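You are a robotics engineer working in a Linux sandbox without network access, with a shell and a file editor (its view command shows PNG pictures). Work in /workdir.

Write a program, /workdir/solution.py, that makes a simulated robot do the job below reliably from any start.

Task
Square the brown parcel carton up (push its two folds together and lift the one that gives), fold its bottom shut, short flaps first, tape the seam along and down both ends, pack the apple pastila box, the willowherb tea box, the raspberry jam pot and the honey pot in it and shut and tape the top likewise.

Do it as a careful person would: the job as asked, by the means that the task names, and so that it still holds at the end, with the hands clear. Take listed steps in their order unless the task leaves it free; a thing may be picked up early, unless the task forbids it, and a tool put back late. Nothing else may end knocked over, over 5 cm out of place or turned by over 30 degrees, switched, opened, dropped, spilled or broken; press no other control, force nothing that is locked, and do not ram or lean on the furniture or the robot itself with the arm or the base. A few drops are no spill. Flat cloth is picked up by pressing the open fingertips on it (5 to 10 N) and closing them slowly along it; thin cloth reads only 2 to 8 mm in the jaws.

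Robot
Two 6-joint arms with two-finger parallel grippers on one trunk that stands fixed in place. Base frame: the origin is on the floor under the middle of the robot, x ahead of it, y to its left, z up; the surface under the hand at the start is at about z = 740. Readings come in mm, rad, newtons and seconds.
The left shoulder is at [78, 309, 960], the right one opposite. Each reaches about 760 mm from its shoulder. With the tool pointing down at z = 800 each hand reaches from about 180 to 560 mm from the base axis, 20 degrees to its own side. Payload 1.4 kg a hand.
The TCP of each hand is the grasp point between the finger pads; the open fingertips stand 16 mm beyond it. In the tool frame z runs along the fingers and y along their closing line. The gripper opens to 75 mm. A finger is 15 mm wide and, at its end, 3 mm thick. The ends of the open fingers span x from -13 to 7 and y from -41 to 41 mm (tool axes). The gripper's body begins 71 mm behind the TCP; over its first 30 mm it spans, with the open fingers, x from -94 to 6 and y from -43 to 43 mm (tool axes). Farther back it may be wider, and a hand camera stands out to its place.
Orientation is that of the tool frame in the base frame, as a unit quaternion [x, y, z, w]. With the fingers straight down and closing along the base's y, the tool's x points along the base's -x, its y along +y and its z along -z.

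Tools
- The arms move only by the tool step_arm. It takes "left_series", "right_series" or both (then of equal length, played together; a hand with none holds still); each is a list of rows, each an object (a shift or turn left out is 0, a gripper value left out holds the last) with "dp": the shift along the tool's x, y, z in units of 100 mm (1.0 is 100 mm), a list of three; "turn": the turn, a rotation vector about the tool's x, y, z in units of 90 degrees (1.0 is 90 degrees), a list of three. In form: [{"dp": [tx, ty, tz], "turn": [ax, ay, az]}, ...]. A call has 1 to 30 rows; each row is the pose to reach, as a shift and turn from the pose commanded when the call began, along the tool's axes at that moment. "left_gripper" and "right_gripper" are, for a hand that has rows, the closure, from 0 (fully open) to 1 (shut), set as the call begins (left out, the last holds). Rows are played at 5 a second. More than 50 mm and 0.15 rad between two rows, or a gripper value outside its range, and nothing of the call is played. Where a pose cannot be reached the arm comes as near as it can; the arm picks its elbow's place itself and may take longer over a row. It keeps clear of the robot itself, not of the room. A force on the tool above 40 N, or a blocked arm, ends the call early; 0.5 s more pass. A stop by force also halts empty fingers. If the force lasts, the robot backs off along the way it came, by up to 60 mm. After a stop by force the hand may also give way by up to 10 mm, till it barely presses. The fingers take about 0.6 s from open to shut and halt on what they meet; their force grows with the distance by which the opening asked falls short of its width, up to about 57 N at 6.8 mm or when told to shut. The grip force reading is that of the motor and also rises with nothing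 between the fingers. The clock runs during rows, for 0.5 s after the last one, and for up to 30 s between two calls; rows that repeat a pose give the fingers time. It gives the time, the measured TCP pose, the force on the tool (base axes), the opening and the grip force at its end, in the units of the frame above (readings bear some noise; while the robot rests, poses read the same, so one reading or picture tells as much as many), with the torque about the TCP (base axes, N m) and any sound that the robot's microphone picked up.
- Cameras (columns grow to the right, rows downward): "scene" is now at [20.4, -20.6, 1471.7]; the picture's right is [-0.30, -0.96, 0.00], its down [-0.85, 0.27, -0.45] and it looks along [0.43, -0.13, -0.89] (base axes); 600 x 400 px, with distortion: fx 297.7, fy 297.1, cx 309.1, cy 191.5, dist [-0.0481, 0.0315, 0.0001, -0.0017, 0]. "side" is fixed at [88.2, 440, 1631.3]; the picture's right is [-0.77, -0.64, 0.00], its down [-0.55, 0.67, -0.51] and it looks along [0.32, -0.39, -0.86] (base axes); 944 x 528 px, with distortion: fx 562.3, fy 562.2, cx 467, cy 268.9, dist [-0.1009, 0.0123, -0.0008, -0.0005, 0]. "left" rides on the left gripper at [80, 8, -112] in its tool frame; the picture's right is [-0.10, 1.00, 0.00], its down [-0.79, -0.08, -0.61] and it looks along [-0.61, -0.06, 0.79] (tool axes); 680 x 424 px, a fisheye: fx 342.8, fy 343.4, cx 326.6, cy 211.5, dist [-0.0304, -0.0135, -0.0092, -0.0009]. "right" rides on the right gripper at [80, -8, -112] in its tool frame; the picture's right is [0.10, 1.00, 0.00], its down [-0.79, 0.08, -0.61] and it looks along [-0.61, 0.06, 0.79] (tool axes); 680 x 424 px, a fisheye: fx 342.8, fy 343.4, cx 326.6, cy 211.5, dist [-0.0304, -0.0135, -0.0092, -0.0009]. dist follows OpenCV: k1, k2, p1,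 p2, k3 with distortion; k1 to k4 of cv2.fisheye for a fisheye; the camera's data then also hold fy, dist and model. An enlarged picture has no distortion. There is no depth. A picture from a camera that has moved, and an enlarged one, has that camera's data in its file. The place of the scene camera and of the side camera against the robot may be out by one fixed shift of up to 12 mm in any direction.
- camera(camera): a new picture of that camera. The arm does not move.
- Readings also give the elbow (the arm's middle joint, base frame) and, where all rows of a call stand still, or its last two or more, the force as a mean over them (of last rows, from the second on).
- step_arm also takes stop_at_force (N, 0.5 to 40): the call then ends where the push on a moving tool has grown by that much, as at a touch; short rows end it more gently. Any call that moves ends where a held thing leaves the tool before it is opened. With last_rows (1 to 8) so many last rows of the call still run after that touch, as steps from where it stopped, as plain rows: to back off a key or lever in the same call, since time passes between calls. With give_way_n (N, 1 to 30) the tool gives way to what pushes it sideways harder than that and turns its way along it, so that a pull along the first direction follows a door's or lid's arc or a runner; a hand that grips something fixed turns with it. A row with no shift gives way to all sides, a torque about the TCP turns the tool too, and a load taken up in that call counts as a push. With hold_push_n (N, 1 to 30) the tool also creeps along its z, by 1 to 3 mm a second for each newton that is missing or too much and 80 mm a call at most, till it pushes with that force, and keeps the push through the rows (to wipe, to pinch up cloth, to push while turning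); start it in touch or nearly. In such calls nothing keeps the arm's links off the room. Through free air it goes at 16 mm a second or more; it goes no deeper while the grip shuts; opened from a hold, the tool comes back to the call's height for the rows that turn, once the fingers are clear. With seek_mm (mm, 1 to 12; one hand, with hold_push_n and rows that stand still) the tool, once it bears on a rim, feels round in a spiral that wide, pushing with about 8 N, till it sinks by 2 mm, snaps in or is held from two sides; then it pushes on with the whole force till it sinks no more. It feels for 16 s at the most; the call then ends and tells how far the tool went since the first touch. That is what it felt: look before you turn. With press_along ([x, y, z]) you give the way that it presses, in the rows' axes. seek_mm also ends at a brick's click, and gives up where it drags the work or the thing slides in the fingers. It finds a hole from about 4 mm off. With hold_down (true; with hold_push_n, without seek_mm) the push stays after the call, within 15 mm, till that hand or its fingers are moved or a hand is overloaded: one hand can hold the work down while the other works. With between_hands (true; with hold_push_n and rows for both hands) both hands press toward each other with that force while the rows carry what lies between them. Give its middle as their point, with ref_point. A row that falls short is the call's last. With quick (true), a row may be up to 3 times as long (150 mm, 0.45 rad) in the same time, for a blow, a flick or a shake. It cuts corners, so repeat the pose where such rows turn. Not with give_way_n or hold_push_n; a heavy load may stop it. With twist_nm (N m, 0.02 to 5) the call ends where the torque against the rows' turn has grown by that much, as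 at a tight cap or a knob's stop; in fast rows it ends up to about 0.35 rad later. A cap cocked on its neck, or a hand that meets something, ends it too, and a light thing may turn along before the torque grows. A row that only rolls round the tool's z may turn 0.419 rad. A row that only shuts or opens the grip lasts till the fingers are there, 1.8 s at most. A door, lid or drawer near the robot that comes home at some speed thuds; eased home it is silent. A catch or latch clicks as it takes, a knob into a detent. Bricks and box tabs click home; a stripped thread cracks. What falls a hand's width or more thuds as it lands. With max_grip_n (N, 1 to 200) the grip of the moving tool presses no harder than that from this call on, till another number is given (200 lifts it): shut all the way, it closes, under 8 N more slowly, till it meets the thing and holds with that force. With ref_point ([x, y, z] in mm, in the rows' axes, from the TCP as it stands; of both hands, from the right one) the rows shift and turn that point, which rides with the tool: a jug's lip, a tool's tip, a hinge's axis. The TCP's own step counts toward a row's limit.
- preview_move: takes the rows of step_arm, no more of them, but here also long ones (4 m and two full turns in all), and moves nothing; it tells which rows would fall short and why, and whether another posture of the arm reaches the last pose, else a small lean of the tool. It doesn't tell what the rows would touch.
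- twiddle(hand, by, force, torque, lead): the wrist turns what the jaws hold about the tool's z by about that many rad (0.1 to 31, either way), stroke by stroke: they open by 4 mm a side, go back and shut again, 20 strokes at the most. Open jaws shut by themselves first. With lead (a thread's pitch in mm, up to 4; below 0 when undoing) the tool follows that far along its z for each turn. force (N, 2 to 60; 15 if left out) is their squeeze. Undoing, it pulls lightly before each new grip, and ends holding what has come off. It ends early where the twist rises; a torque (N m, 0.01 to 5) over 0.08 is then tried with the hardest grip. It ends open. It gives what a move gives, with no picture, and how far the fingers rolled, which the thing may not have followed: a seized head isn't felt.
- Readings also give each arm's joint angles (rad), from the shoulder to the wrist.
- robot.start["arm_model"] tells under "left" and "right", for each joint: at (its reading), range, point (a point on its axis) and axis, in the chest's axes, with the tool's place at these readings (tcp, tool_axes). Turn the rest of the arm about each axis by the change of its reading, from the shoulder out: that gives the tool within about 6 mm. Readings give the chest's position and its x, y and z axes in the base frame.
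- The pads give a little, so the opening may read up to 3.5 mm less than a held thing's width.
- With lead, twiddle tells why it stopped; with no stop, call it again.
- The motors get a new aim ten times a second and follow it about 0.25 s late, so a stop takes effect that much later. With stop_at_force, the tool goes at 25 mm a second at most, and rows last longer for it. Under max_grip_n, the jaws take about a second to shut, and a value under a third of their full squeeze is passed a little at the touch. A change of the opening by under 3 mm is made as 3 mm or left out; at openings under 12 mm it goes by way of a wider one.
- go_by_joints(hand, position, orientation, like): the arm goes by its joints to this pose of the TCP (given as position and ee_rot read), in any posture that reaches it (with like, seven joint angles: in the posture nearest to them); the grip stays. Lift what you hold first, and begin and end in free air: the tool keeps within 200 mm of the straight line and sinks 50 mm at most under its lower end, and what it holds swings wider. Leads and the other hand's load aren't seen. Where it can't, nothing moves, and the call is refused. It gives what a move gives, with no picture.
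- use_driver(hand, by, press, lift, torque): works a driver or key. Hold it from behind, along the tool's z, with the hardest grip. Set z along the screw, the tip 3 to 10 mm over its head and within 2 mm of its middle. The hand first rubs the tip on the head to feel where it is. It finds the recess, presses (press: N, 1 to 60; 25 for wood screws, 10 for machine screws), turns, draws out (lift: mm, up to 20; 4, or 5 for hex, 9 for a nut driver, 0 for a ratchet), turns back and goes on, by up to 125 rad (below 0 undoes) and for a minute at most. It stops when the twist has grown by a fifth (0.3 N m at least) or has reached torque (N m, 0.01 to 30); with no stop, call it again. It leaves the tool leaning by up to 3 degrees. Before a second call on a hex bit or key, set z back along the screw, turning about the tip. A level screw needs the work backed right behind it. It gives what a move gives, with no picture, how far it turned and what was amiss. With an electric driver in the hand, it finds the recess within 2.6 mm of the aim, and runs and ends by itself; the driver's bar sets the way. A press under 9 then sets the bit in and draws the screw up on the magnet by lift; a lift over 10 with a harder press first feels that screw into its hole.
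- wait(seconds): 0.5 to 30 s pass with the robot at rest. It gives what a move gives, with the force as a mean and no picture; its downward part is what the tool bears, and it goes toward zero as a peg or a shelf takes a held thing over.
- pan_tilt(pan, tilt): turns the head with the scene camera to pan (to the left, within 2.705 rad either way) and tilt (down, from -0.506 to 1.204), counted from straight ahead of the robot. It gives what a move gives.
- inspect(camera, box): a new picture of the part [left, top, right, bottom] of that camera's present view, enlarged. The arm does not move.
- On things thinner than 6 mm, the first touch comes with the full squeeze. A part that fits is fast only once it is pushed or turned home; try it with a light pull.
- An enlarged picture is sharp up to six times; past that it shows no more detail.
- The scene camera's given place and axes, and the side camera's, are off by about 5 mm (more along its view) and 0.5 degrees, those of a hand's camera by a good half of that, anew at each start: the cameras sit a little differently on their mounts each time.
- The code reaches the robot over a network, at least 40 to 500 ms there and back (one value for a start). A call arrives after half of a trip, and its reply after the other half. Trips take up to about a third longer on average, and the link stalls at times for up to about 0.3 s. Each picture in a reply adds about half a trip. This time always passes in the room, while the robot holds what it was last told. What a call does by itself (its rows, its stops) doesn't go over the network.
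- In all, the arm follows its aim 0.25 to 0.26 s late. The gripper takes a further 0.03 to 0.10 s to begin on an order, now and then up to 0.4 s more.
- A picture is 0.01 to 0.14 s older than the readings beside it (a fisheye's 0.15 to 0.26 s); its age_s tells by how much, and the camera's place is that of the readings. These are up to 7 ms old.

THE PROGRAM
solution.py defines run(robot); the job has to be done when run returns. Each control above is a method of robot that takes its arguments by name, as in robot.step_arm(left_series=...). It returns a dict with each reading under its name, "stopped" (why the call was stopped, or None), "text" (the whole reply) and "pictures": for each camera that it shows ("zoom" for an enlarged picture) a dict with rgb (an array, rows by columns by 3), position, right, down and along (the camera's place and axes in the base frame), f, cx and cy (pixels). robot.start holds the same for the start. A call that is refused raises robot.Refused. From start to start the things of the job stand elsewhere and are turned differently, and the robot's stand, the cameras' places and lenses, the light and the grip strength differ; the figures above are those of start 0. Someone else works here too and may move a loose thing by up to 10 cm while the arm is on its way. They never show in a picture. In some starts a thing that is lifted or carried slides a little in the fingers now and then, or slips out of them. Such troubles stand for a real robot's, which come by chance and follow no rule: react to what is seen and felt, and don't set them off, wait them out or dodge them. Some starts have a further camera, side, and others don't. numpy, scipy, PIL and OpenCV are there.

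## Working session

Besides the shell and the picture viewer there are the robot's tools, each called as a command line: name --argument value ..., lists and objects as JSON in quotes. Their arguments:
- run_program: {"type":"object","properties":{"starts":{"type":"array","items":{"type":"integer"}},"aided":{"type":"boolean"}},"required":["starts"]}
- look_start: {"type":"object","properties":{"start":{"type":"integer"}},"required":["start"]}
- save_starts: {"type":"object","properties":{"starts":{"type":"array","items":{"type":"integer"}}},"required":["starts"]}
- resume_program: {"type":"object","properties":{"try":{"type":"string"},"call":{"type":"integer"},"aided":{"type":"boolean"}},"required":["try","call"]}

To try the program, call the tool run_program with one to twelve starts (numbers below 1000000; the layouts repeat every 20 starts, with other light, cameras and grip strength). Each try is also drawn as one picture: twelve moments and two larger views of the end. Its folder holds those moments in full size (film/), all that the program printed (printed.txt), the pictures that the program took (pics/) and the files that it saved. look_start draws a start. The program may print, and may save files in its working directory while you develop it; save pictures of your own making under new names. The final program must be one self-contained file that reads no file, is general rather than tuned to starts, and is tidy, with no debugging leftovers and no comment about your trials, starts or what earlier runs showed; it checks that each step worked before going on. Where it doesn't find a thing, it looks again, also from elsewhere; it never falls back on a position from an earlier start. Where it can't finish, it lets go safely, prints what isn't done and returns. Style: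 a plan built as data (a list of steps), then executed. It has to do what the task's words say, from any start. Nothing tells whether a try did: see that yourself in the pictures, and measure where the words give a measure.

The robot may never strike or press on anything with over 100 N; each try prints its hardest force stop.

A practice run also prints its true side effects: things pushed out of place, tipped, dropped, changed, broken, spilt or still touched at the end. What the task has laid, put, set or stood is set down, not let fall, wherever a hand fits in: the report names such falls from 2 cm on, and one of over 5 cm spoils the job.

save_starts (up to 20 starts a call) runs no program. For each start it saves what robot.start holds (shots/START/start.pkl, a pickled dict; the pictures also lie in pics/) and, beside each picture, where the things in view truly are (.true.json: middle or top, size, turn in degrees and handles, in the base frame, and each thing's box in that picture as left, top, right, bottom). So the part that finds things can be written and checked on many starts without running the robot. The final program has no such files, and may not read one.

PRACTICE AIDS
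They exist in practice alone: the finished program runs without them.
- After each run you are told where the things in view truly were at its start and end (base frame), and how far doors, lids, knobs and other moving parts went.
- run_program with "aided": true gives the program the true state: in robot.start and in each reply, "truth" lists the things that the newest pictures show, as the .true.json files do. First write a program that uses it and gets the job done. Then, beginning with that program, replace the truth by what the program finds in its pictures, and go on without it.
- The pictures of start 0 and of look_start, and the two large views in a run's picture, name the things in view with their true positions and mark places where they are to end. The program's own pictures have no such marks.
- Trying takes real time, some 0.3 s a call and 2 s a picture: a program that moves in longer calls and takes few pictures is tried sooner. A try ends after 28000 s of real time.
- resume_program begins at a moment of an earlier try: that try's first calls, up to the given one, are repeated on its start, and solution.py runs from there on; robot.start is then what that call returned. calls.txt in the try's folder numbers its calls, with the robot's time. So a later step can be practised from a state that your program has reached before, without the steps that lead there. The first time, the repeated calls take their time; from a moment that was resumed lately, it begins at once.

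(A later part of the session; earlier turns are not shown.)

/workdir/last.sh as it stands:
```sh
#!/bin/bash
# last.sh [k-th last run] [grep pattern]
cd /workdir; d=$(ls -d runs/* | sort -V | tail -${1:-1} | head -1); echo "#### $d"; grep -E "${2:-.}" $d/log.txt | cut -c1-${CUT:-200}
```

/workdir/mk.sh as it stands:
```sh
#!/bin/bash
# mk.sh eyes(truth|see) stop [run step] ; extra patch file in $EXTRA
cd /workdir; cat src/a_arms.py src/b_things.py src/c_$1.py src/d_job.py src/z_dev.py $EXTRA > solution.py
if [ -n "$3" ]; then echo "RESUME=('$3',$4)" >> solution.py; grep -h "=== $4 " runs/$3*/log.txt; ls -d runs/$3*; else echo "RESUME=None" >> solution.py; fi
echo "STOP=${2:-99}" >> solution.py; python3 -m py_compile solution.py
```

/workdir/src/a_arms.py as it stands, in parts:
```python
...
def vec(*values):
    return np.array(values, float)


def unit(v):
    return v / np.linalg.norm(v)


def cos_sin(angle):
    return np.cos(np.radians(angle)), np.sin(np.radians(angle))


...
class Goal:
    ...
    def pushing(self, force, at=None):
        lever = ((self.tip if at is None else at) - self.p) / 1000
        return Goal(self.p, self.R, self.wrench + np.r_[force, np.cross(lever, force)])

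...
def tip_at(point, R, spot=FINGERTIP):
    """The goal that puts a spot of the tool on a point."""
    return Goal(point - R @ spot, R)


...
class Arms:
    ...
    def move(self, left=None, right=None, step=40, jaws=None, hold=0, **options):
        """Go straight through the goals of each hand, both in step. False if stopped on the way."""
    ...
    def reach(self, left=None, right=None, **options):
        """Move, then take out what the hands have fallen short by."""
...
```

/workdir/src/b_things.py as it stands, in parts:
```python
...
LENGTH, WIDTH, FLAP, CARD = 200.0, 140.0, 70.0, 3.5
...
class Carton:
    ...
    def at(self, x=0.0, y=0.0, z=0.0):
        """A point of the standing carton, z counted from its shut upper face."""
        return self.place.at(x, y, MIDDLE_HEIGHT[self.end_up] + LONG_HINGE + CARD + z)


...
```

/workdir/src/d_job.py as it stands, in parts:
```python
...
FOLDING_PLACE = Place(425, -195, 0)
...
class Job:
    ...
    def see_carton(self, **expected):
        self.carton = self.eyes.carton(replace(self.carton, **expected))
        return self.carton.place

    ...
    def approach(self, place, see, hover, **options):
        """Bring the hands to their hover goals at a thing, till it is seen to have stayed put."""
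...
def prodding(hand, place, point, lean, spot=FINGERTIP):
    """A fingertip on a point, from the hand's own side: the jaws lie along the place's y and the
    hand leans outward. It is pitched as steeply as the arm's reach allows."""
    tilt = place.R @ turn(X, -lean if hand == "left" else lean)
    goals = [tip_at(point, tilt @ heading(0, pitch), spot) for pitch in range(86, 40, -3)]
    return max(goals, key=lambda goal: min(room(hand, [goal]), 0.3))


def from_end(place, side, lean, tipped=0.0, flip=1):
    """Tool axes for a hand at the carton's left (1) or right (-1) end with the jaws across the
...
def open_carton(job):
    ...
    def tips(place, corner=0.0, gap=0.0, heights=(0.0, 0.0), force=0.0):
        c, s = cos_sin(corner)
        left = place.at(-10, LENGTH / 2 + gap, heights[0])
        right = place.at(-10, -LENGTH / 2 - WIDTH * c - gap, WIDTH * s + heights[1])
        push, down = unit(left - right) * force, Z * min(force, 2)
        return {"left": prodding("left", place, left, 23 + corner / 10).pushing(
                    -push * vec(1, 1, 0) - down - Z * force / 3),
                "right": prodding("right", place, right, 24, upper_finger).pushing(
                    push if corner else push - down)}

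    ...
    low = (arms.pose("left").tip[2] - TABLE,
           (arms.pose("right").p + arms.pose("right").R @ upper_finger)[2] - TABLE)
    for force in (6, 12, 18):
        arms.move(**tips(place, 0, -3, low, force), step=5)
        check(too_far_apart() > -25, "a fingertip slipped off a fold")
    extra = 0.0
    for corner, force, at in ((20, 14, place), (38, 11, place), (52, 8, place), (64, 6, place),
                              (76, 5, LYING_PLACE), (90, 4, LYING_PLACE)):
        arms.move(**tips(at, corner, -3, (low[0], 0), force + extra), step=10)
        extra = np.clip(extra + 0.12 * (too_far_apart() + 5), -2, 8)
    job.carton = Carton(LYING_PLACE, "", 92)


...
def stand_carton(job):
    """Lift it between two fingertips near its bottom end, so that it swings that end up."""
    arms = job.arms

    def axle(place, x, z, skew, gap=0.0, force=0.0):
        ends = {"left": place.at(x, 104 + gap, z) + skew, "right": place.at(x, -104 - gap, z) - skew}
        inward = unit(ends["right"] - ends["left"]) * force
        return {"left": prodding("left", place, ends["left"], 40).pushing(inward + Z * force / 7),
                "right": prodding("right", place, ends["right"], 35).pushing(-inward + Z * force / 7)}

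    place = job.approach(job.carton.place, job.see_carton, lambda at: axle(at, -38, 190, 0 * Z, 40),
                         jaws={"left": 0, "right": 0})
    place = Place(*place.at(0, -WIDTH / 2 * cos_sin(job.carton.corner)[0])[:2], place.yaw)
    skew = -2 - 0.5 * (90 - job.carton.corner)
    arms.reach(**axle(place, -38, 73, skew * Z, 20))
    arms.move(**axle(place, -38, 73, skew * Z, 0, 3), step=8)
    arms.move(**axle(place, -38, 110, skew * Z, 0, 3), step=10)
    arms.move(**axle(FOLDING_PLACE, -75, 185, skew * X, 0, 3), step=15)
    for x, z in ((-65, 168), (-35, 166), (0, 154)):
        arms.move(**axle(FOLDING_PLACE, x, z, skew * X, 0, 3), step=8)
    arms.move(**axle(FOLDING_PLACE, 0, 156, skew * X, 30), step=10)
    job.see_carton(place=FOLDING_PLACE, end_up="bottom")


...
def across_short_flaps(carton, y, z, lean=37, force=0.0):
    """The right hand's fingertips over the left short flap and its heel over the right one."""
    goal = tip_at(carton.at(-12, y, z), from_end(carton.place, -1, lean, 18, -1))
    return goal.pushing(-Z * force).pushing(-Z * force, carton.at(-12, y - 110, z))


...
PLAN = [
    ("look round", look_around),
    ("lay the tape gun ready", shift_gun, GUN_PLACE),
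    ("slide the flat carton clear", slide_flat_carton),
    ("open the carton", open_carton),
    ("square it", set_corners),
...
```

run_program --starts '[19,6]' --aided true

```text
start 19: the program ran to its end; ended at 154 s after 108 calls; force stops 0; side effects: none; picture: runs/047_start19/film.png
truly, at the start (base frame, mm): brown parcel carton middle [420.0, -174.0, 742.0], turned -100.0 degrees; apple pastila box middle [506.0, 99.0, 765.0], turned -68.0 degrees; brown parcel carton inside top [376.0, -166.0, 813.0], turned -100.0 degrees; willowherb tea box middle [583.0, 131.0, 783.0], turned -68.0 degrees; raspberry jam pot middle [408.0, 106.0, 785.0], turned -68.0 degrees; honey pot middle [441.0, 25.0, 785.0], turned -68.0 degrees; brown parcel carton left bottom flap middle [344.0, -130.0, 748.0], turned to 0.0 degrees (shut 90.0, open 0.0); brown parcel carton front bottom flap middle [335.0, -159.0, 742.0], turned to 0.0 degrees (shut 90.0, open 0.0); brown parcel carton left wall middle [425.0, -145.0, 748.0], turned to 2.0 degrees (shut 90.0, open 0.0); brown parcel carton back bottom flap middle [310.0, -297.0, 751.0], turned to 0.0 degrees (shut 90.0, open 0.0); brown parcel carton right bottom flap middle [309.0, -327.0, 744.0], turned to -0.0 degrees (shut 90.0, open 0.0); brown parcel carton back wall middle [395.0, -312.0, 751.0], turned to 178.0 degrees (shut 90.0, open 0.0); brown parcel carton left top flap middle [506.0, -159.0, 748.0], turned to 0.0 degrees (shut 90.0, open 0.0); brown parcel carton right wall middle [390.0, -342.0, 744.0], turned to 2.0 degrees (shut 90.0, open 0.0); brown parcel carton front top flap middle [505.0, -189.0, 742.0], turned to 0.0 degrees (shut 90.0, open 0.0); brown parcel carton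 back top flap middle [480.0, -327.0, 751.0], turned to 0.0 degrees (shut 90.0, open 0.0)
truly, at the end (base frame, mm): brown parcel carton middle [350.0, -268.0, 861.0], turned -81.0 degrees; apple pastila box middle [506.0, 99.0, 765.0], turned -68.0 degrees; brown parcel carton inside top [421.0, -257.0, 906.0], turned -81.0 degrees; willowherb tea box middle [583.0, 131.0, 783.0], turned -68.0 degrees; raspberry jam pot middle [408.0, 106.0, 785.0], turned -68.0 degrees; honey pot middle [441.0, 24.0, 785.0], turned -68.0 degrees; brown parcel carton left bottom flap middle [406.0, -161.0, 944.0], turned to 1.5 degrees (shut 90.0, open 0.0); brown parcel carton left wall middle [406.0, -160.0, 861.0], turned to 86.6 degrees (shut 90.0, open 0.0); brown parcel carton left top flap middle [406.0, -160.0, 779.0], turned to 0.0 degrees (shut 90.0, open 0.0); brown parcel carton front bottom flap middle [349.0, -268.0, 948.0], turned to -1.4 degrees (shut 90.0, open 0.0); brown parcel carton back bottom flap middle [493.0, -254.0, 948.0], turned to -0.3 degrees (shut 90.0, open 0.0); brown parcel carton back wall middle [493.0, -254.0, 861.0], turned to 93.4 degrees (shut 90.0, open 0.0); brown parcel carton right bottom flap middle [434.0, -332.0, 927.0], turned to 57.9 degrees (shut 90.0, open 0.0); brown parcel carton front top flap middle [351.0, -268.0, 775.0], turned to 1.3 degrees (shut 90.0, open 0.0); brown parcel carton back top flap middle [493.0, -254.0, 775.0], turned to 0.0 degrees (shut 90.0, open 0.0); parcel goods board middle [498.0, 96.0, 744.0], turned -68.0 degrees
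truly, parts that move: brown parcel carton left bottom flap turns from 90 (shut) to 0 (open) degrees: 0 at the start, 0 to 11 on the way, 1.5 at the end; brown parcel carton front bottom flap turns from 90 (shut) to 0 (open) degrees: 0 at the start, -1.5 to 0 on the way, -1.4 at the end; brown parcel carton left wall turns from 90 (shut) to 0 (open) degrees: 2 at the start, 2 to 135 on the way, 86.6 at the end; brown parcel carton back bottom flap turns from 90 (shut) to 0 (open) degrees: 0 at the start, -0.3 to 0 on the way, -0.3 at the end; brown parcel carton right bottom flap turns from 90 (shut) to 0 (open) degrees: -0 at the start, -0 to 100.3 on the way, 57.9 at the end; brown parcel carton back wall turns from 90 (shut) to 0 (open) degrees: 178 at the start, 45 to 178 on the way, 93.4 at the end; brown parcel carton left top flap turns from 90 (shut) to 0 (open) degrees: 0 at the start, 0 to 0 on the way, 0 at the end; brown parcel carton right wall turns from 90 (shut) to 0 (open) degrees: 2 at the start, 2 to 135 on the way, 86.6 at the end

start 6: the program ran to its end; ended at 165 s after 108 calls; force stops 0; side effects: none; picture: runs/047_start6/film.png
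truly, at the start (base frame, mm): brown parcel carton middle [432.0, -151.0, 742.0], turned -80.0 degrees; apple pastila box middle [479.0, 97.0, 765.0], turned -73.0 degrees; brown parcel carton inside top [388.0, -159.0, 813.0], turned -80.0 degrees; willowherb tea box middle [560.0, 122.0, 783.0], turned -73.0 degrees; raspberry jam pot middle [382.0, 113.0, 785.0], turned -73.0 degrees; honey pot middle [408.0, 29.0, 785.0], turned -73.0 degrees; brown parcel carton left bottom flap middle [346.0, -136.0, 748.0], turned to 0.0 degrees (shut 90.0, open 0.0); brown parcel carton front bottom flap middle [347.0, -166.0, 742.0], turned to 0.0 degrees (shut 90.0, open 0.0); brown parcel carton left wall middle [427.0, -121.0, 748.0], turned to 2.0 degrees (shut 90.0, open 0.0); brown parcel carton back bottom flap middle [372.0, -304.0, 751.0], turned to 0.0 degrees (shut 90.0, open 0.0); brown parcel carton back wall middle [457.0, -288.0, 751.0], turned to 178.0 degrees (shut 90.0, open 0.0); brown parcel carton left top flap middle [508.0, -106.0, 748.0], turned to 0.0 degrees (shut 90.0, open 0.0); brown parcel carton right bottom flap middle [381.0, -333.0, 744.0], turned to -0.0 degrees (shut 90.0, open 0.0); brown parcel carton front top flap middle [517.0, -135.0, 742.0], turned to 0.0 degrees (shut 90.0, open 0.0); brown parcel carton right wall middle [462.0, -318.0, 744.0], turned to 2.0 degrees (shut 90.0, open 0.0); brown parcel carton back top flap middle [542.0, -273.0, 751.0], turned to 0.0 degrees (shut 90.0, open 0.0)
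truly, at the end (base frame, mm): brown parcel carton middle [317.0, -269.0, 861.0], turned -77.0 degrees; apple pastila box middle [479.0, 97.0, 765.0], turned -73.0 degrees; brown parcel carton inside top [387.0, -253.0, 906.0], turned -77.0 degrees; willowherb tea box middle [560.0, 122.0, 783.0], turned -73.0 degrees; raspberry jam pot middle [382.0, 113.0, 785.0], turned -73.0 degrees; honey pot middle [408.0, 29.0, 785.0], turned -73.0 degrees; brown parcel carton left bottom flap middle [365.0, -160.0, 944.0], turned to 5.8 degrees (shut 90.0, open 0.0); brown parcel carton left wall middle [365.0, -157.0, 861.0], turned to 87.2 degrees (shut 90.0, open 0.0); brown parcel carton left top flap middle [365.0, -157.0, 779.0], turned to 0.0 degrees (shut 90.0, open 0.0); brown parcel carton front bottom flap middle [316.0, -269.0, 948.0], turned to -0.6 degrees (shut 90.0, open 0.0); brown parcel carton back bottom flap middle [458.0, -243.0, 948.0], turned to 0.6 degrees (shut 90.0, open 0.0); brown parcel carton back wall middle [458.0, -243.0, 861.0], turned to 92.8 degrees (shut 90.0, open 0.0); brown parcel carton right bottom flap middle [405.0, -325.0, 926.0], turned to 59.8 degrees (shut 90.0, open 0.0); brown parcel carton front top flap middle [318.0, -269.0, 775.0], turned to 1.3 degrees (shut 90.0, open 0.0); brown parcel carton back top flap middle [458.0, -243.0, 775.0], turned to -0.2 degrees (shut 90.0, open 0.0); parcel goods board middle [472.0, 94.0, 744.0], turned -73.0 degrees
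truly, parts that move: brown parcel carton left bottom flap turns from 90 (shut) to 0 (open) degrees: 0 at the start, 0 to 18.2 on the way, 5.8 at the end; brown parcel carton front bottom flap turns from 90 (shut) to 0 (open) degrees: 0 at the start, -0.6 to 0 on the way, -0.6 at the end; brown parcel carton left wall turns from 90 (shut) to 0 (open) degrees: 2 at the start, 2 to 135 on the way, 87.2 at the end; brown parcel carton back bottom flap turns from 90 (shut) to 0 (open) degrees: 0 at the start, 0 to 1.4 on the way, 0.6 at the end; brown parcel carton back wall turns from 90 (shut) to 0 (open) degrees: 178 at the start, 45 to 178 on the way, 92.8 at the end; brown parcel carton left top flap turns from 90 (shut) to 0 (open) degrees: 0 at the start, 0 to 0 on the way, 0 at the end; brown parcel carton right bottom flap turns from 90 (shut) to 0 (open) degrees: -0 at the start, -0 to 102 on the way, 59.8 at the end; brown parcel carton front top flap turns from 90 (shut) to 0 (open) degrees: 0 at the start, 0 to 2 on the way, 1.3 at the end
```

```bash
cd /workdir && ./last.sh 1 | sed -n '/=== 3/,/=== 7/p' ; ./last.sh 2 | sed -n '/=== 5/,/=== 7/p'
```

```text
=== 3 @28 open the carton t=32 cpu=1
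[29] approach:389 L(406,-91,856) e(3,0,1) F(-2,2,-1) o0 R(398,-469,825) e(-3,-1,-1) F(-2,2,-1) o14 | c(411,-205,742) y-1 t0
[32] open_carton:482 L(402,-90,760) e(-1,1,0) F(-2,1,1) o0 R(398,-469,763) e(-3,0,-1) F(-1,2,1) o14 | c(411,-205,742) y-1 t0
[33] open_carton:482 R(397,-467,760) e(-3,1,-5) F(-3,2,0) o14 | c(411,-205,742) y-1 t0
[34] open_carton:483 L(401,-92,745) e(-2,-1,13) F(-2,5,5) o0 R(398,-468,744) e(-2,0,8) F(-1,-1,6) o14 | c(411,-205,742) y-1 t0
[35] open_carton:487 L(403,-108,747) e(1,0,2) F(-2,8,4) o0 R(401,-439,745) e(0,12,1) F(1,-7,1) o14 | c(413,-193,742) y-1 t0
[36] open_carton:487 L(403,-110,747) e(1,-2,2) F(-2,14,8) o0 R(400,-437,745) e(0,14,2) F(0,-11,1) o14 | c(413,-193,742) y-1 t0
[37] open_carton:487 L(403,-111,748) e(0,-4,2) F(-3,20,9) o0 R(400,-435,746) e(0,16,2) F(0,-15,0) o13 | c(413,-193,742) y-1 t0
[38] open_carton:492 L(404,-110,748) e(1,-2,3) F(3,11,9) o0 R(397,-430,780) e(-4,12,-4) F(-1,-12,0) o14 | c(412,-193,742) y-2 t0 lw16
[39] open_carton:492 L(404,-108,748) e(1,0,3) F(3,8,7) o0 R(400,-412,822) e(-2,9,0) F(3,-9,2) o14 | c(412,-193,742) y-2 t0 lw36
[40] open_carton:492 L(404,-107,748) e(2,1,2) F(3,4,5) o0 R(401,-391,846) e(-1,7,0) F(2,-7,3) o14 | c(413,-194,742) y-2 t0 lw50
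[41] open_carton:492 L(404,-106,747) e(1,2,2) F(2,4,6) o0 R(401,-370,861) e(-1,3,-1) F(1,-4,1) o14 | c(412,-194,743) y-2 t0 lw61
[42] open_carton:492 L(403,-108,747) e(3,20,1) F(-3,11,7) o0 R(405,-361,871) e(1,4,-1) F(0,-3,0) o14 | c(413,-194,745) y-1 t1 lw64
[43] open_carton:492 L(404,-108,747) e(4,20,2) F(3,8,9) o0 R(405,-325,877) e(1,6,1) F(3,-4,3) o14 | c(413,-195,743) y-1 t1 lw81
=== 4 @43 square it t=52 cpu=1
[47] set_corners:511 L(404,-107,748) e(4,21,2) F(2,4,4) o0 R(406,-301,879) e(1,-2,3) F(2,-3,4) o15 | c(413,-195,743) y-1 t1 lw92
[48] set_corners:512 L(416,-136,917) e(2,1,4) F(-3,2,-1) o0 | c(413,-195,742) y-1 t0 lw91
[49] set_corners:513 L(418,-137,918) e(4,0,4) F(-2,2,0) o50 R(407,-249,869) e(1,3,3) F(2,0,4) o15 | c(413,-195,742) y-1 t0 lw113
[50] set_corners:514 L(415,-131,880) e(1,2,3) F(0,-1,4) o50 | c(413,-195,742) y-1 t0 lw123
[51] set_corners:515 L(421,-91,857) e(6,-5,11) F(1,-1,9) o50 R(407,-291,927) e(2,1,2) F(-2,0,0) o14 | c(413,-195,748) y-1 t3 lw135
[53] set_corners:517 L(413,-184,933) e(0,1,-4) F(0,0,0) o50 | c(413,-195,742) y-1 t0 lw92
[54] set_corners:518 L(282,478,964) e(0,-4,0) F(2,1,1) o50 R(190,-569,972) e(-1,4,-2) F(0,-1,1) o14 | c(413,-195,742) y-1 t0 rw92
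=== 5 @57 stand it bottom up t=82 cpu=1
[58] approach:389 L(379,-51,932) e(1,0,2) F(-3,2,0) o0 R(368,-337,929) e(-4,2,-1) F(-1,0,0) o0 | c(413,-195,742) y-1 t0 lw92
[61] stand_carton:536 L(379,-66,814) e(1,2,2) F(0,1,0) o0 R(375,-314,813) e(2,2,-2) F(0,-1,1) o0 | c(413,-195,742) y-1 t0 lw92
[62] stand_carton:536 L(376,-68,810) e(-1,0,-2) F(0,0,0) o0 R(373,-315,812) e(0,2,-2) F(0,2,0) o0 | c(413,-195,742) y-1 t0 lw92
[63] stand_carton:537 L(376,-95,820) e(-1,-7,8) F(-3,4,0) o0 R(368,-291,817) e(-5,5,3) F(2,-4,-1) o0 | c(414,-192,742) y-2 t0 lw92
[64] stand_carton:538 L(375,-95,849) e(-1,-7,0) F(0,2,-1) o0 R(370,-291,855) e(-3,5,4) F(-2,-2,-2) o0 | c(400,-192,762) y-2 t9 lw92
[65] stand_carton:539 L(348,-96,921) e(-1,-5,-4) F(1,2,-2) o0 R(348,-295,930) e(-3,4,5) F(0,-2,-2) o0 | c(313,-191,831) y-5 t48 lw92
[66] stand_carton:541 L(357,-97,913) e(-2,-6,5) F(-3,3,0) o0 R(356,-296,914) e(-5,3,6) F(-2,-1,0) o0 | c(315,-192,833) y-4 t51 lw92
[67] stand_carton:541 L(389,-99,911) e(0,-8,5) F(-5,4,1) o0 R(387,-297,912) e(-4,2,6) F(-3,-1,0) o0 | c(332,-194,845) y-4 t61 lw93
[68] stand_carton:541 L(424,-100,901) e(0,-9,7) F(-2,2,-1) o0 R(423,-297,899) e(-3,2,5) F(-3,-1,0) o0 | c(358,-195,856) y-4 t75 lw94
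[69] stand_carton:542 L(421,-66,891) e(-3,-5,-5) F(2,-1,0) o0 R(425,-329,901) e(-2,0,5) F(-2,0,0) o0 | c(392,-195,861) y-6 t90 lw92
=== 6 @71 fold the short bottom flaps t=100 cpu=1
[72] approach:389 L(479,-61,955) e(1,0,-1) F(-5,2,0) o46 R(449,-339,953) e(0,0,-3) F(1,-1,-1) o0 | c(392,-195,861) y-6 t90 lw92
[75] fold_short_flaps:581 L(479,-80,959) e(2,1,1) F(-5,3,-1) o46 R(452,-320,957) e(0,-1,-1) F(2,-2,0) o0 | c(392,-195,861) y-6 t90 lw92
[76] fold_short_flaps:581 L(478,-82,959) e(2,-1,1) F(-1,2,0) o46 | c(392,-195,861) y-6 t90 lw92
[77] fold_short_flaps:583 L(476,-97,960) e(1,-1,2) F(-4,2,0) o46 R(452,-305,957) e(-1,-1,-1) F(2,-2,0) o0 | c(393,-192,861) y-6 t90 lw91
[78] fold_short_flaps:583 L(477,-109,955) e(4,4,-1) F(-1,5,0) o46 R(455,-292,957) e(0,-5,1) F(-1,-3,1) o0 | c(392,-189,861) y-6 t90 lb10 lw91 rb11
[79] fold_short_flaps:583 L(478,-115,933) e(6,17,-13) F(-5,10,1) o46 R(460,-280,941) e(4,-12,-4) F(-1,-5,1) o0 | c(392,-200,861) y-6 t90 lb11 lw92 rb40
[80] fold_short_flaps:583 L(476,-119,909) e(6,25,-19) F(0,8,3) o46 R(464,-274,926) e(5,-18,-2) F(-4,-5,5) o0 | c(393,-209,861) y-6 t90 lw93 rb66
[81] fold_short_flaps:583 L(479,-121,909) e(10,27,-4) F(4,9,10) o46 R(469,-273,919) e(10,-21,6) F(-4,-6,7) o0 | c(398,-211,861) y-5 t90 ft-3 lw93 rb76
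[82] fold_short_flaps:584 L(465,-116,886) e(-6,15,-25) F(1,0,0) o46 R(454,-201,929) e(2,-2,0) F(3,-1,1) o0 | c(390,-206,861) y-7 t90 lw91 rb73
[83] fold_short_flaps:585 R(462,-163,930) e(5,-9,1) F(1,-3,2) o0 | c(391,-203,861) y-7 t90 lw90 rb76
[84] fold_short_flaps:586 R(463,-157,906) e(5,-9,-7) F(0,-2,5) o0 | c(391,-203,861) y-7 t90 lw90 rb98
[85] fold_short_flaps:587 L(477,-57,958) e(-2,-1,-5) F(6,-3,0) o46 | c(390,-203,861) y-7 t90 lw90 rb98
=== 7 @85 fold the far bottom flap t=117 cpu=1
=== 5 @57 stand it bottom up t=88 cpu=1
[58] approach:389 L(388,-50,930) e(1,0,0) F(-2,1,0) o0 R(366,-338,929) e(-1,-1,-1) F(0,1,0) o0 | c(415,-196,742) y-4 t0 lw92
[61] stand_carton:536 L(386,-68,813) e(0,-1,1) F(0,0,2) o0 R(368,-317,814) e(-1,-2,0) F(-1,0,1) o0 | c(415,-196,742) y-4 t0 lw92
[62] stand_carton:537 L(386,-92,819) e(1,-4,7) F(-3,6,1) o0 R(368,-294,815) e(-2,1,1) F(1,-4,0) o0 | c(417,-193,742) y-4 t0 lw92
[63] stand_carton:538 L(383,-89,847) e(-2,-2,-2) F(0,2,-2) o0 R(369,-292,853) e(-1,3,2) F(0,-3,-2) o0 | c(402,-192,766) y-4 t10 lw92
[64] stand_carton:539 L(349,-91,921) e(0,0,-4) F(3,0,0) o0 R(350,-295,927) e(-1,4,2) F(1,-2,0) o0 | c(310,-192,842) y-1 t53 lw92
[65] stand_carton:541 L(356,-94,912) e(-3,-3,4) F(-2,4,0) o0 R(358,-298,912) e(-3,1,4) F(-2,-3,1) o0 | c(313,-193,839) y-1 t56 lw92
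[66] stand_carton:541 L(389,-95,912) e(0,-4,6) F(-3,5,0) o0 R(391,-298,909) e(0,1,3) F(-3,-1,-1) o0 | c(332,-194,851) y-1 t67 lw92
[67] stand_carton:541 L(426,-96,905) e(2,-5,11) F(-1,3,2) o0 R(427,-299,899) e(1,0,5) F(-2,-2,0) o0 | c(358,-194,859) y-2 t81 lw92
[68] stand_carton:542 L(424,-61,892) e(0,0,-4) F(3,-2,0) o0 R(424,-328,899) e(-2,1,3) F(-2,1,-1) o0 | c(353,-191,861) y-2 t90 lw92
=== 6 @70 fold the short bottom flaps t=106 cpu=1
[71] approach:389 L(429,-53,951) e(-1,-1,-5) F(3,-1,0) o45 R(419,-331,954) e(-1,0,-2) F(1,0,0) o0 | c(353,-191,861) y-2 t90 lw92
[74] fold_short_flaps:581 L(430,-72,960) e(1,0,2) F(-3,2,-2) o45 R(420,-311,957) e(-1,0,-1) F(0,0,0) o0 | c(353,-191,861) y-2 t90 lw92
[75] fold_short_flaps:583 L(429,-86,958) e(0,1,0) F(-2,1,-2) o45 R(421,-298,958) e(0,-2,0) F(1,-3,-1) o0 | c(352,-185,861) y-2 t90 lw91
[76] fold_short_flaps:583 L(431,-96,952) e(3,8,-4) F(-4,7,0) o45 R(423,-286,956) e(1,-7,0) F(-1,-5,0) o0 | c(352,-184,861) y-2 t90 lb12 lw90 rb12
[77] fold_short_flaps:583 L(433,-106,935) e(6,17,-10) F(0,7,2) o45 R(427,-273,941) e(4,-13,-5) F(-1,-6,1) o0 | c(353,-195,861) y-2 t90 lb18 lw91 rb44
[78] fold_short_flaps:583 L(435,-106,911) e(8,30,-17) F(-1,9,5) o45 R(431,-265,927) e(8,-18,-1) F(-2,-4,4) o0 | c(356,-206,861) y-1 t90 lb7 lw93 rb72
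[79] fold_short_flaps:583 L(435,-121,908) e(9,18,-5) F(1,3,4) o45 R(429,-256,910) e(6,-13,-3) F(-2,0,2) o0 | c(356,-220,861) y-1 t90 lb6 lw91 rb96
[80] fold_short_flaps:584 L(416,-108,877) e(-11,14,-34) F(3,-3,0) o45 R(414,-193,930) e(1,-2,1) F(1,-1,1) o0 | c(349,-213,861) y-2 t90 lb6 lw91 rb76
[81] fold_short_flaps:585 R(422,-155,933) e(7,-9,4) F(1,-2,1) o0 | c(350,-199,861) y-1 t90 lb6 lw87 rb79
[82] fold_short_flaps:586 R(420,-148,910) e(6,-9,-3) F(0,-2,4) o0 | c(349,-199,861) y-1 t90 lb6 lw87 rb102
[83] fold_short_flaps:587 L(429,-47,959) e(-1,0,-4) F(4,-2,0) o45 | c(349,-199,861) y-1 t90 lb6 lw87 rb102
=== 7 @83 fold the far bottom flap t=124 cpu=1
```

```bash
cd /workdir && cat dev/e19.py | head -60; echo ------; cat dev/e23.py | head -70
```

```text
def run(robot):
    b=resumed(robot,'031',63); p=b.cam('scene')
    C,u,v,w=walls(b); RL=ori(-60,52,-45); RR=rv(X,30)@ori(0,65)
    def short(sg,a,r,off=4):
        c,s=cs(a); d=101.75-r*s+off*c; z=47+r*c+off*s
        return tip(C+u*d*sg+Z*z-v*3*sg,RL if sg>0 else RR)
    b.move(left=short(1,0,-15,15),right=short(-1,0,50,15),step=20)
    b.move(left=short(1,0,50,15),right=short(-1,0,-15,5),step=20); b.show(); log(bstate(b))
    for a in (15,35,55,75,90,110,130,145):
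        b.move(right=short(-1,0,-15,-8),left=short(1,a,52,0),step=10); b.show(a); log(bstate(b))
    b.move(left=[short(1,a,50) for a in (90,60,30)],step=20); log(b.r['clock'],bstate(b))
    b.move(left=short(1,10,110),right=short(-1,0,110,15)); log(bstate(b))
    C,u,v,w=walls(b); RL=ori(-70,45,0); RR=rv(X,38)@ori(0,68)
    def long(sg,a,r,off=4):
        c,s=cs(a); d=71.75-r*s+off*c; z=50.5+r*c+off*s
        return tip(C+v*d*sg+Z*z,RL if sg<0 else RR)
    b.move(left=long(-1,0,95,25),right=long(1,0,95,25)); b.show()
    b.move(left=long(-1,0,52,20),right=long(1,0,52,20),step=15); b.show(); log(bstate(b))
    for a in (5,15,25,35,45,60,75,90):
        b.move(left=long(-1,a,52,0),right=long(1,a,52,0),step=10); b.show(a); log(bstate(b))
        if a in(35,90): b.zoom('scene',p,C+Z*50,2.5)
    b.save()
------
def run(robot):
    b=resumed(robot,'032',76); p=b.cam('scene')
    C,u,v,w=walls(b)
    def B(beta,du=68,r=45,Fv=0,lean=70):
        c,s=cs(beta); f=v*s-Z*c; c,s=cs(lean); z=f*c-u*s; x=u*c+f*s
        H=C+u*du+v*71.75+Z*50.5
        return push('left',tip(H-f*r,np.c_[x,np.cross(z,x),z]),-Z*Fv,at=H)
    def A(du,dz,lean,F=0,F2=0,beta=18):
        c,s=cs(beta); f=v*s-Z*c; c,s=cs(lean); z=f*c+u*s; x=u*c-f*s
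        P=C+u*du-v*12+Z*(50.5+dz)
        return loaded('right',tip(P,np.c_[x,np.cross(z,x),z]),[(-Z*F,P),(-Z*F2,P-u*110)])
    b.swing(left=B(0,135,55),right=A(50,100,40),grip={'left':.3}); b.show(); log(bstate(b))
    b.move(right=A(55,40,40),step=15); b.show(); log(bstate(b))
    for dz,F in ((25,0),(12,1),(0,2),(-6,2.5)):
        b.move(right=A(55,dz,40,F,F),step=10); b.show(dz); log(bstate(b))
    b.move(left=B(0),step=15); b.show(); log(bstate(b))
    b.move(grip={'left':1},hold=2); b.show(); log(bstate(b)); b.zoom('scene',p,C+Z*50,2.5)
    for a in (12,24,33):
        b.move(left=B(a,Fv=1),step=10); b.show(a); log(bstate(b))
    b.zoom('scene',p,C+Z*50,2.5)
    b.move(right=[A(45,60,40),A(20,100,40)],step=20); b.show(); log(bstate(b))
    for a in (50,65,80):
        b.move(left=B(a,Fv=2),step=10); b.show(a); log(bstate(b))
        if a!=65: b.zoom('scene',p,C+Z*50,2.5)
    b.save()
```

```bash
cd /workdir && cat > dev/rep.py <<'E'
"""rep.py FILE  < new text: replaces top-level defs/classes/assignments with the same names (append before PLAN if new)"""
import sys,re
f=sys.argv[1]; s=open(f).read(); new=sys.stdin.read()
def split(t):
    idx=[m.start() for m in re.finditer(r'^(?:@dataclass\n)?(?:def |class |PLAN = )',t,re.M)]
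    return t[:idx[0]],[t[a:b] for a,b in zip(idx,idx[1:]+[len(t)])]
name=lambda b: re.search(r'^(?:def |class )(\w+)|^(PLAN)',b,re.M).group(0)
head,old=split(s); _,blocks=split(new); last=None
for b in blocks:
    b=b.rstrip('\n')+'\n\n\n'; names=[name(o) for o in old]
    if name(b) in names: last=names.index(name(b)); old[last]=b
    else:
        last=last+1 if last is not None else names.index('PLAN') if 'PLAN' in names else len(old); old.insert(last,b)
for n in sys.argv[2:]: old=[o for o in old if name(o).split()[-1]!=n]
open(f,'w').write((head+''.join(o.rstrip('\n')+'\n\n\n' for o in old)).rstrip('\n')+'\n')
E
python3 - <<'E'
s=open('/workdir/src/d_job.py').read()
s=s.replace('''        push, down = unit(left - right) * force, Z * min(force, 2)
        return {"left": prodding("left", place, left, 23 + corner / 10).pushing(
                    -push * vec(1, 1, 0) - down - Z * force / 3),
''','''        push, down = unit(left - right) * force, Z * min(force, 2)
        planted = down + Z * force / 3 if corner < 70 else 0
        return {"left": prodding("left", place, left, 23 + corner / 10).pushing(-push * vec(1, 1, 0) - planted),
''')
s=s.replace("        arms.move(**tips(at, corner, -3, (low[0], 0), force + extra), step=10)","        arms.move(**tips(at, corner, -3, (low[0] if at is place else 16, 0), force + extra), step=10)")
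a=s.index("    arms.reach(**axle(place, -38, 73"); b=s.index('    job.see_carton(place=FOLDING_PLACE, end_up="bottom")')
s=s[:a]+'''    arms.reach(**axle(place, -38, 89, skew * Z, 20))
    arms.move(**axle(place, -38, 89, skew * Z, 0, 3), step=8)
    arms.move(**axle(place, -38, 125, skew * Z, 0, 3), step=10)
    arms.move(**axle(FOLDING_PLACE, -20, 200, skew * X, 0, 3), step=15)
    for x, z in ((-20, 172), (16, 157)):
        arms.move(**axle(FOLDING_PLACE, x, z, skew * X, 0, 3), step=8)
    arms.move(**axle(FOLDING_PLACE, 16, 160, skew * X, 30), step=10)
'''+s[b:]
s=s.replace("axle(at, -38, 190, 0 * Z, 40)","axle(at, -38, 195, 0 * Z, 40)")
open('/workdir/src/d_job.py','w').write(s)
E
python3 dev/rep.py src/d_job.py <<'E'
def on_short_flap(carton, side, angle, radius, gap=0.0, force=0.0):
    """Fingertips on the outer face of the left (1) or right (-1) short flap, or on the wall below."""
    c, s = cos_sin(angle)
    outward = vec(0, side * c, s)
    spot = vec(0, side * (101.75 - radius * s), radius * c - 2 * CARD) + outward * (gap + 3)
    R = (from_end(carton.place, 1, 56 - angle / 10) if side > 0
         else from_end(carton.place, -1, 37, 38 - angle * 20 / 90, -1))
    return tip_at(carton.at(*spot), R).pushing(-carton.place.R @ outward * force)

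def fold_short_flaps(job):
    """Fold each while the other hand braces the opposite wall; then the right hand holds both down."""
    arms = job.arms

    def hover(place):
        carton = replace(job.carton, place=place)
        return {"left": on_short_flap(carton, 1, 0, 50, 35), "right": on_short_flap(carton, -1, 0, -12, 35)}

    def fold(side, angle, radius):
        pushes = [on_short_flap(carton, side, angle, radius, 0, 4),
                  on_short_flap(carton, -side, 0, -12, 0, max(4 * cos_sin(angle)[0], 0))]
        arms.move(*pushes[::side], step=10)

    job.approach(job.carton.place, job.see_carton, hover, jaws={"left": 45, "right": 0})
    carton = job.carton
    arms.reach(on_short_flap(carton, 1, 0, 56, 12), on_short_flap(carton, -1, 0, -12, 12))
    for angle, radius in ((10, 56), (35, 60), (65, 58), (95, 54), (128, 52)):
        fold(1, angle, radius)
    arms.move([on_short_flap(carton, 1, 80, 50), on_short_flap(carton, 1, 30, 50), on_short_flap(carton, 1, 0, 30, 25)],
              [on_short_flap(carton, -1, 0, -12, 15), on_short_flap(carton, -1, 0, 54, 15)], step=20)
    arms.reach(on_short_flap(carton, 1, 0, -12, 20), on_short_flap(carton, -1, 0, 54, 12))
    for angle, radius in ((10, 54), (35, 58), (65, 56), (95, 54)):
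        fold(-1, angle, radius)
    arms.move(on_short_flap(carton, 1, 0, -12, 25),
              [across_short_flaps(carton, -10, 45), across_short_flaps(carton, 58, 50)], step=15)
    arms.move(right=[across_short_flaps(carton, 58, 20), across_short_flaps(carton, 55, -3, 37, 2)], step=10)
E
./mk.sh truth 99 047_start6 5 && python3 dev/dry2.py 19 | tail -20; ./mk.sh truth 99; python3 dev/dry2.py 19 | tail -20
```

```text
=== 5 @57 stand it bottom up t=88 cpu=1
runs/047_start6
START 19
=== 9 @112 end t=83 cpu=2

START 19
   !! gap (23, 'plate', 'honey', '+10')    [32] open_carton:483 L(405,-
   !! gap (15, 'plate', 'gun', '+10')    [33] open_carton:487 L(405,-
   !! gap (18, 'plate', 'gun', '+10')    [34] open_carton:487 L(405,-
   !! gap (18, 'plate', 'gun', '+10')    [35] open_carton:487 L(405,-
=== 9 @106 end t=149 cpu=3
```

run_program --starts '[0,13]' --aided true

```text
start 0: the program ran to its end; ended at 102 s after 68 calls; force stops 0; side effects: none; picture: runs/048_start0/film.png
truly, at the start (base frame, mm): brown parcel carton middle [466.0, -163.0, 742.0], turned -114.0 degrees; apple pastila box middle [515.0, 89.0, 765.0], turned -97.0 degrees; brown parcel carton inside top [425.0, -145.0, 813.0], turned -114.0 degrees; willowherb tea box middle [599.0, 78.0, 783.0], turned -97.0 degrees; raspberry jam pot middle [434.0, 144.0, 785.0], turned -97.0 degrees; honey pot middle [423.0, 57.0, 785.0], turned -97.0 degrees; brown parcel carton back bottom flap middle [330.0, -256.0, 751.0], turned to 0.0 degrees (shut 90.0, open 0.0); brown parcel carton front bottom flap middle [387.0, -128.0, 742.0], turned to 0.0 degrees (shut 90.0, open 0.0); brown parcel carton right bottom flap middle [322.0, -285.0, 744.0], turned to -0.0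 degrees (shut 90.0, open 0.0); brown parcel carton left bottom flap middle [403.0, -102.0, 748.0], turned to 0.0 degrees (shut 90.0, open 0.0); brown parcel carton back wall middle [410.0, -291.0, 751.0], turned to 178.0 degrees (shut 90.0, open 0.0); brown parcel carton left wall middle [478.0, -136.0, 748.0], turned to 2.0 degrees (shut 90.0, open 0.0); brown parcel carton back top flap middle [489.0, -326.0, 751.0], turned to 0.0 degrees (shut 90.0, open 0.0); brown parcel carton front top flap middle [545.0, -198.0, 742.0], turned to 0.0 degrees (shut 90.0, open 0.0); brown parcel carton left top flap middle [553.0, -169.0, 748.0], turned to 0.0 degrees (shut 90.0, open 0.0); parcel goods board middle [508.0, 90.0, 744.0], turned -97.0 degrees
truly, at the end (base frame, mm): brown parcel carton middle [458.0, -210.0, 742.0], turned -80.0 degrees; apple pastila box middle [515.0, 89.0, 765.0], turned -97.0 degrees; brown parcel carton inside top [414.0, -218.0, 813.0], turned -80.0 degrees; willowherb tea box middle [599.0, 78.0, 783.0], turned -97.0 degrees; raspberry jam pot middle [434.0, 144.0, 785.0], turned -97.0 degrees; honey pot middle [423.0, 57.0, 785.0], turned -97.0 degrees; brown parcel carton right wall middle [476.0, -308.0, 814.0], turned to 91.8 degrees (shut 90.0, open 0.0); brown parcel carton right bottom flap middle [395.0, -322.0, 814.0], turned to 0.0 degrees (shut 90.0, open 0.0); brown parcel carton left wall middle [440.0, -107.0, 814.0], turned to 91.8 degrees (shut 90.0, open 0.0); brown parcel carton back wall middle [458.0, -205.0, 885.0], turned to 88.2 degrees (shut 90.0, open 0.0); brown parcel carton left top flap middle [521.0, -93.0, 814.0], turned to 0.0 degrees (shut 90.0, open 0.0); brown parcel carton back bottom flap middle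 [373.0, -221.0, 885.0], turned to 0.1 degrees (shut 90.0, open 0.0); brown parcel carton left bottom flap middle [359.0, -122.0, 814.0], turned to -0.0 degrees (shut 90.0, open 0.0); brown parcel carton right top flap middle [557.0, -293.0, 814.0], turned to -0.0 degrees (shut 90.0, open 0.0); brown parcel carton back top flap middle [542.0, -190.0, 885.0], turned to 0.1 degrees (shut 90.0, open 0.0); brown parcel carton front bottom flap middle [373.0, -225.0, 743.0], turned to 1.3 degrees (shut 90.0, open 0.0)
truly, parts that move: brown parcel carton back bottom flap turns from 90 (shut) to 0 (open) degrees: 0 at the start, 0 to 0.1 on the way, 0.1 at the end; brown parcel carton front bottom flap turns from 90 (shut) to 0 (open) degrees: 0 at the start, 0 to 1.3 on the way, 1.3 at the end; brown parcel carton right bottom flap turns from 90 (shut) to 0 (open) degrees: -0 at the start, -0 to -0 on the way, 0 at the end; brown parcel carton left bottom flap turns from 90 (shut) to 0 (open) degrees: 0 at the start, 0 to 0 on the way, -0 at the end; brown parcel carton back wall turns from 90 (shut) to 0 (open) degrees: 178 at the start, 45 to 178 on the way, 88.2 at the end; brown parcel carton left wall turns from 90 (shut) to 0 (open) degrees: 2 at the start, 2 to 135 on the way, 91.8 at the end; brown parcel carton back top flap turns from 90 (shut) to 0 (open) degrees: 0 at the start, 0 to 0.1 on the way, 0.1 at the end; brown parcel carton front top flap turns from 90 (shut) to 0 (open) degrees: 0 at the start, 0 to 0 on the way, 0 at the end

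start 13: the program ran to its end; ended at 157 s after 101 calls; force stops 0; side effects: parcel left bottom is still touched; parcel front bottom is still touched; picture: runs/048_start13/film.png
truly, at the start (base frame, mm): brown parcel carton middle [415.0, -167.0, 742.0], turned -106.0 degrees; apple pastila box middle [527.0, 127.0, 765.0], turned -81.0 degrees; brown parcel carton inside top [372.0, -155.0, 813.0], turned -106.0 degrees; willowherb tea box middle [609.0, 141.0, 783.0], turned -81.0 degrees; raspberry jam pot middle [433.0, 156.0, 785.0], turned -81.0 degrees; honey pot middle [447.0, 69.0, 785.0], turned -81.0 degrees; brown parcel carton front bottom flap middle [332.0, -143.0, 742.0], turned to 0.0 degrees (shut 90.0, open 0.0); brown parcel carton back bottom flap middle [293.0, -278.0, 751.0], turned to 0.0 degrees (shut 90.0, open 0.0); brown parcel carton left bottom flap middle [344.0, -116.0, 748.0], turned to 0.0 degrees (shut 90.0, open 0.0); brown parcel carton back wall middle [376.0, -302.0, 751.0], turned to 178.0 degrees (shut 90.0, open 0.0); brown parcel carton left wall middle [423.0, -138.0, 748.0], turned to 2.0 degrees (shut 90.0, open 0.0); brown parcel carton right bottom flap middle [289.0, -308.0, 744.0], turned to -0.0 degrees (shut 90.0, open 0.0); brown parcel carton left top flap middle [502.0, -161.0, 748.0], turned to 0.0 degrees (shut 90.0, open 0.0); brown parcel carton front top flap middle [498.0, -191.0, 742.0], turned to 0.0 degrees (shut 90.0, open 0.0); brown parcel carton back top flap middle [459.0, -325.0, 751.0], turned to 0.0 degrees (shut 90.0, open 0.0); brown parcel carton right top flap middle [447.0, -353.0, 744.0], turned to -0.0 degrees (shut 90.0, open 0.0)
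truly, at the end (base frame, mm): brown parcel carton middle [413.0, 0.0, 870.0], turned -128.0 degrees; apple pastila box middle [532.0, 145.0, 765.0], turned -88.0 degrees; brown parcel carton inside top [469.0, -38.0, 920.0], turned -128.0 degrees; willowherb tea box middle [616.0, 149.0, 783.0], turned -88.0 degrees; raspberry jam pot middle [442.0, 185.0, 785.0], turned -87.0 degrees; honey pot middle [446.0, 98.0, 785.0], turned -88.0 degrees; brown parcel carton back bottom flap middle [525.0, -80.0, 967.0], turned to -1.4 degrees (shut 90.0, open 0.0); brown parcel carton left bottom flap middle [509.0, 15.0, 924.0], turned to 75.3 degrees (shut 90.0, open 0.0); brown parcel carton back wall middle [524.0, -90.0, 881.0], turned to 91.5 degrees (shut 90.0, open 0.0); brown parcel carton right bottom flap middle [406.0, -114.0, 967.0], turned to 0.8 degrees (shut 90.0, open 0.0); brown parcel carton front bottom flap middle [412.0, 12.0, 956.0], turned to -1.5 degrees (shut 90.0, open 0.0); brown parcel carton left wall middle [531.0, 35.0, 866.0], turned to 88.5 degrees (shut 90.0, open 0.0); brown parcel carton right wall middle [406.0, -125.0, 886.0], turned to 88.5 degrees (shut 90.0, open 0.0); brown parcel carton back top flap middle [524.0, -100.0, 796.0], turned to 0.7 degrees (shut 90.0, open 0.0); brown parcel carton left top flap middle [530.0, 24.0, 784.0], turned to 1.5 degrees (shut 90.0, open 0.0); brown parcel carton right top flap middle [406.0, -135.0, 804.0], turned to 0.0 degrees (shut 90.0, open 0.0)
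truly, parts that move: brown parcel carton front bottom flap turns from 90 (shut) to 0 (open) degrees: 0 at the start, -3.5 to 0.6 on the way, -1.5 at the end; brown parcel carton back bottom flap turns from 90 (shut) to 0 (open) degrees: 0 at the start, -1.7 to 0 on the way, -1.4 at the end; brown parcel carton left bottom flap turns from 90 (shut) to 0 (open) degrees: 0 at the start, 0 to 138.8 on the way, 75.3 at the end; brown parcel carton back wall turns from 90 (shut) to 0 (open) degrees: 178 at the start, 45 to 178 on the way, 91.5 at the end; brown parcel carton left wall turns from 90 (shut) to 0 (open) degrees: 2 at the start, 2 to 135 on the way, 88.5 at the end; brown parcel carton right bottom flap turns from 90 (shut) to 0 (open) degrees: -0 at the start, -0 to 0.8 on the way, 0.8 at the end; brown parcel carton left top flap turns from 90 (shut) to 0 (open) degrees: 0 at the start, 0 to 1.5 on the way, 1.5 at the end; brown parcel carton front top flap turns from 90 (shut) to 0 (open) degrees: 0 at the start, -0.5 to 1.3 on the way, 0.8 at the end
```

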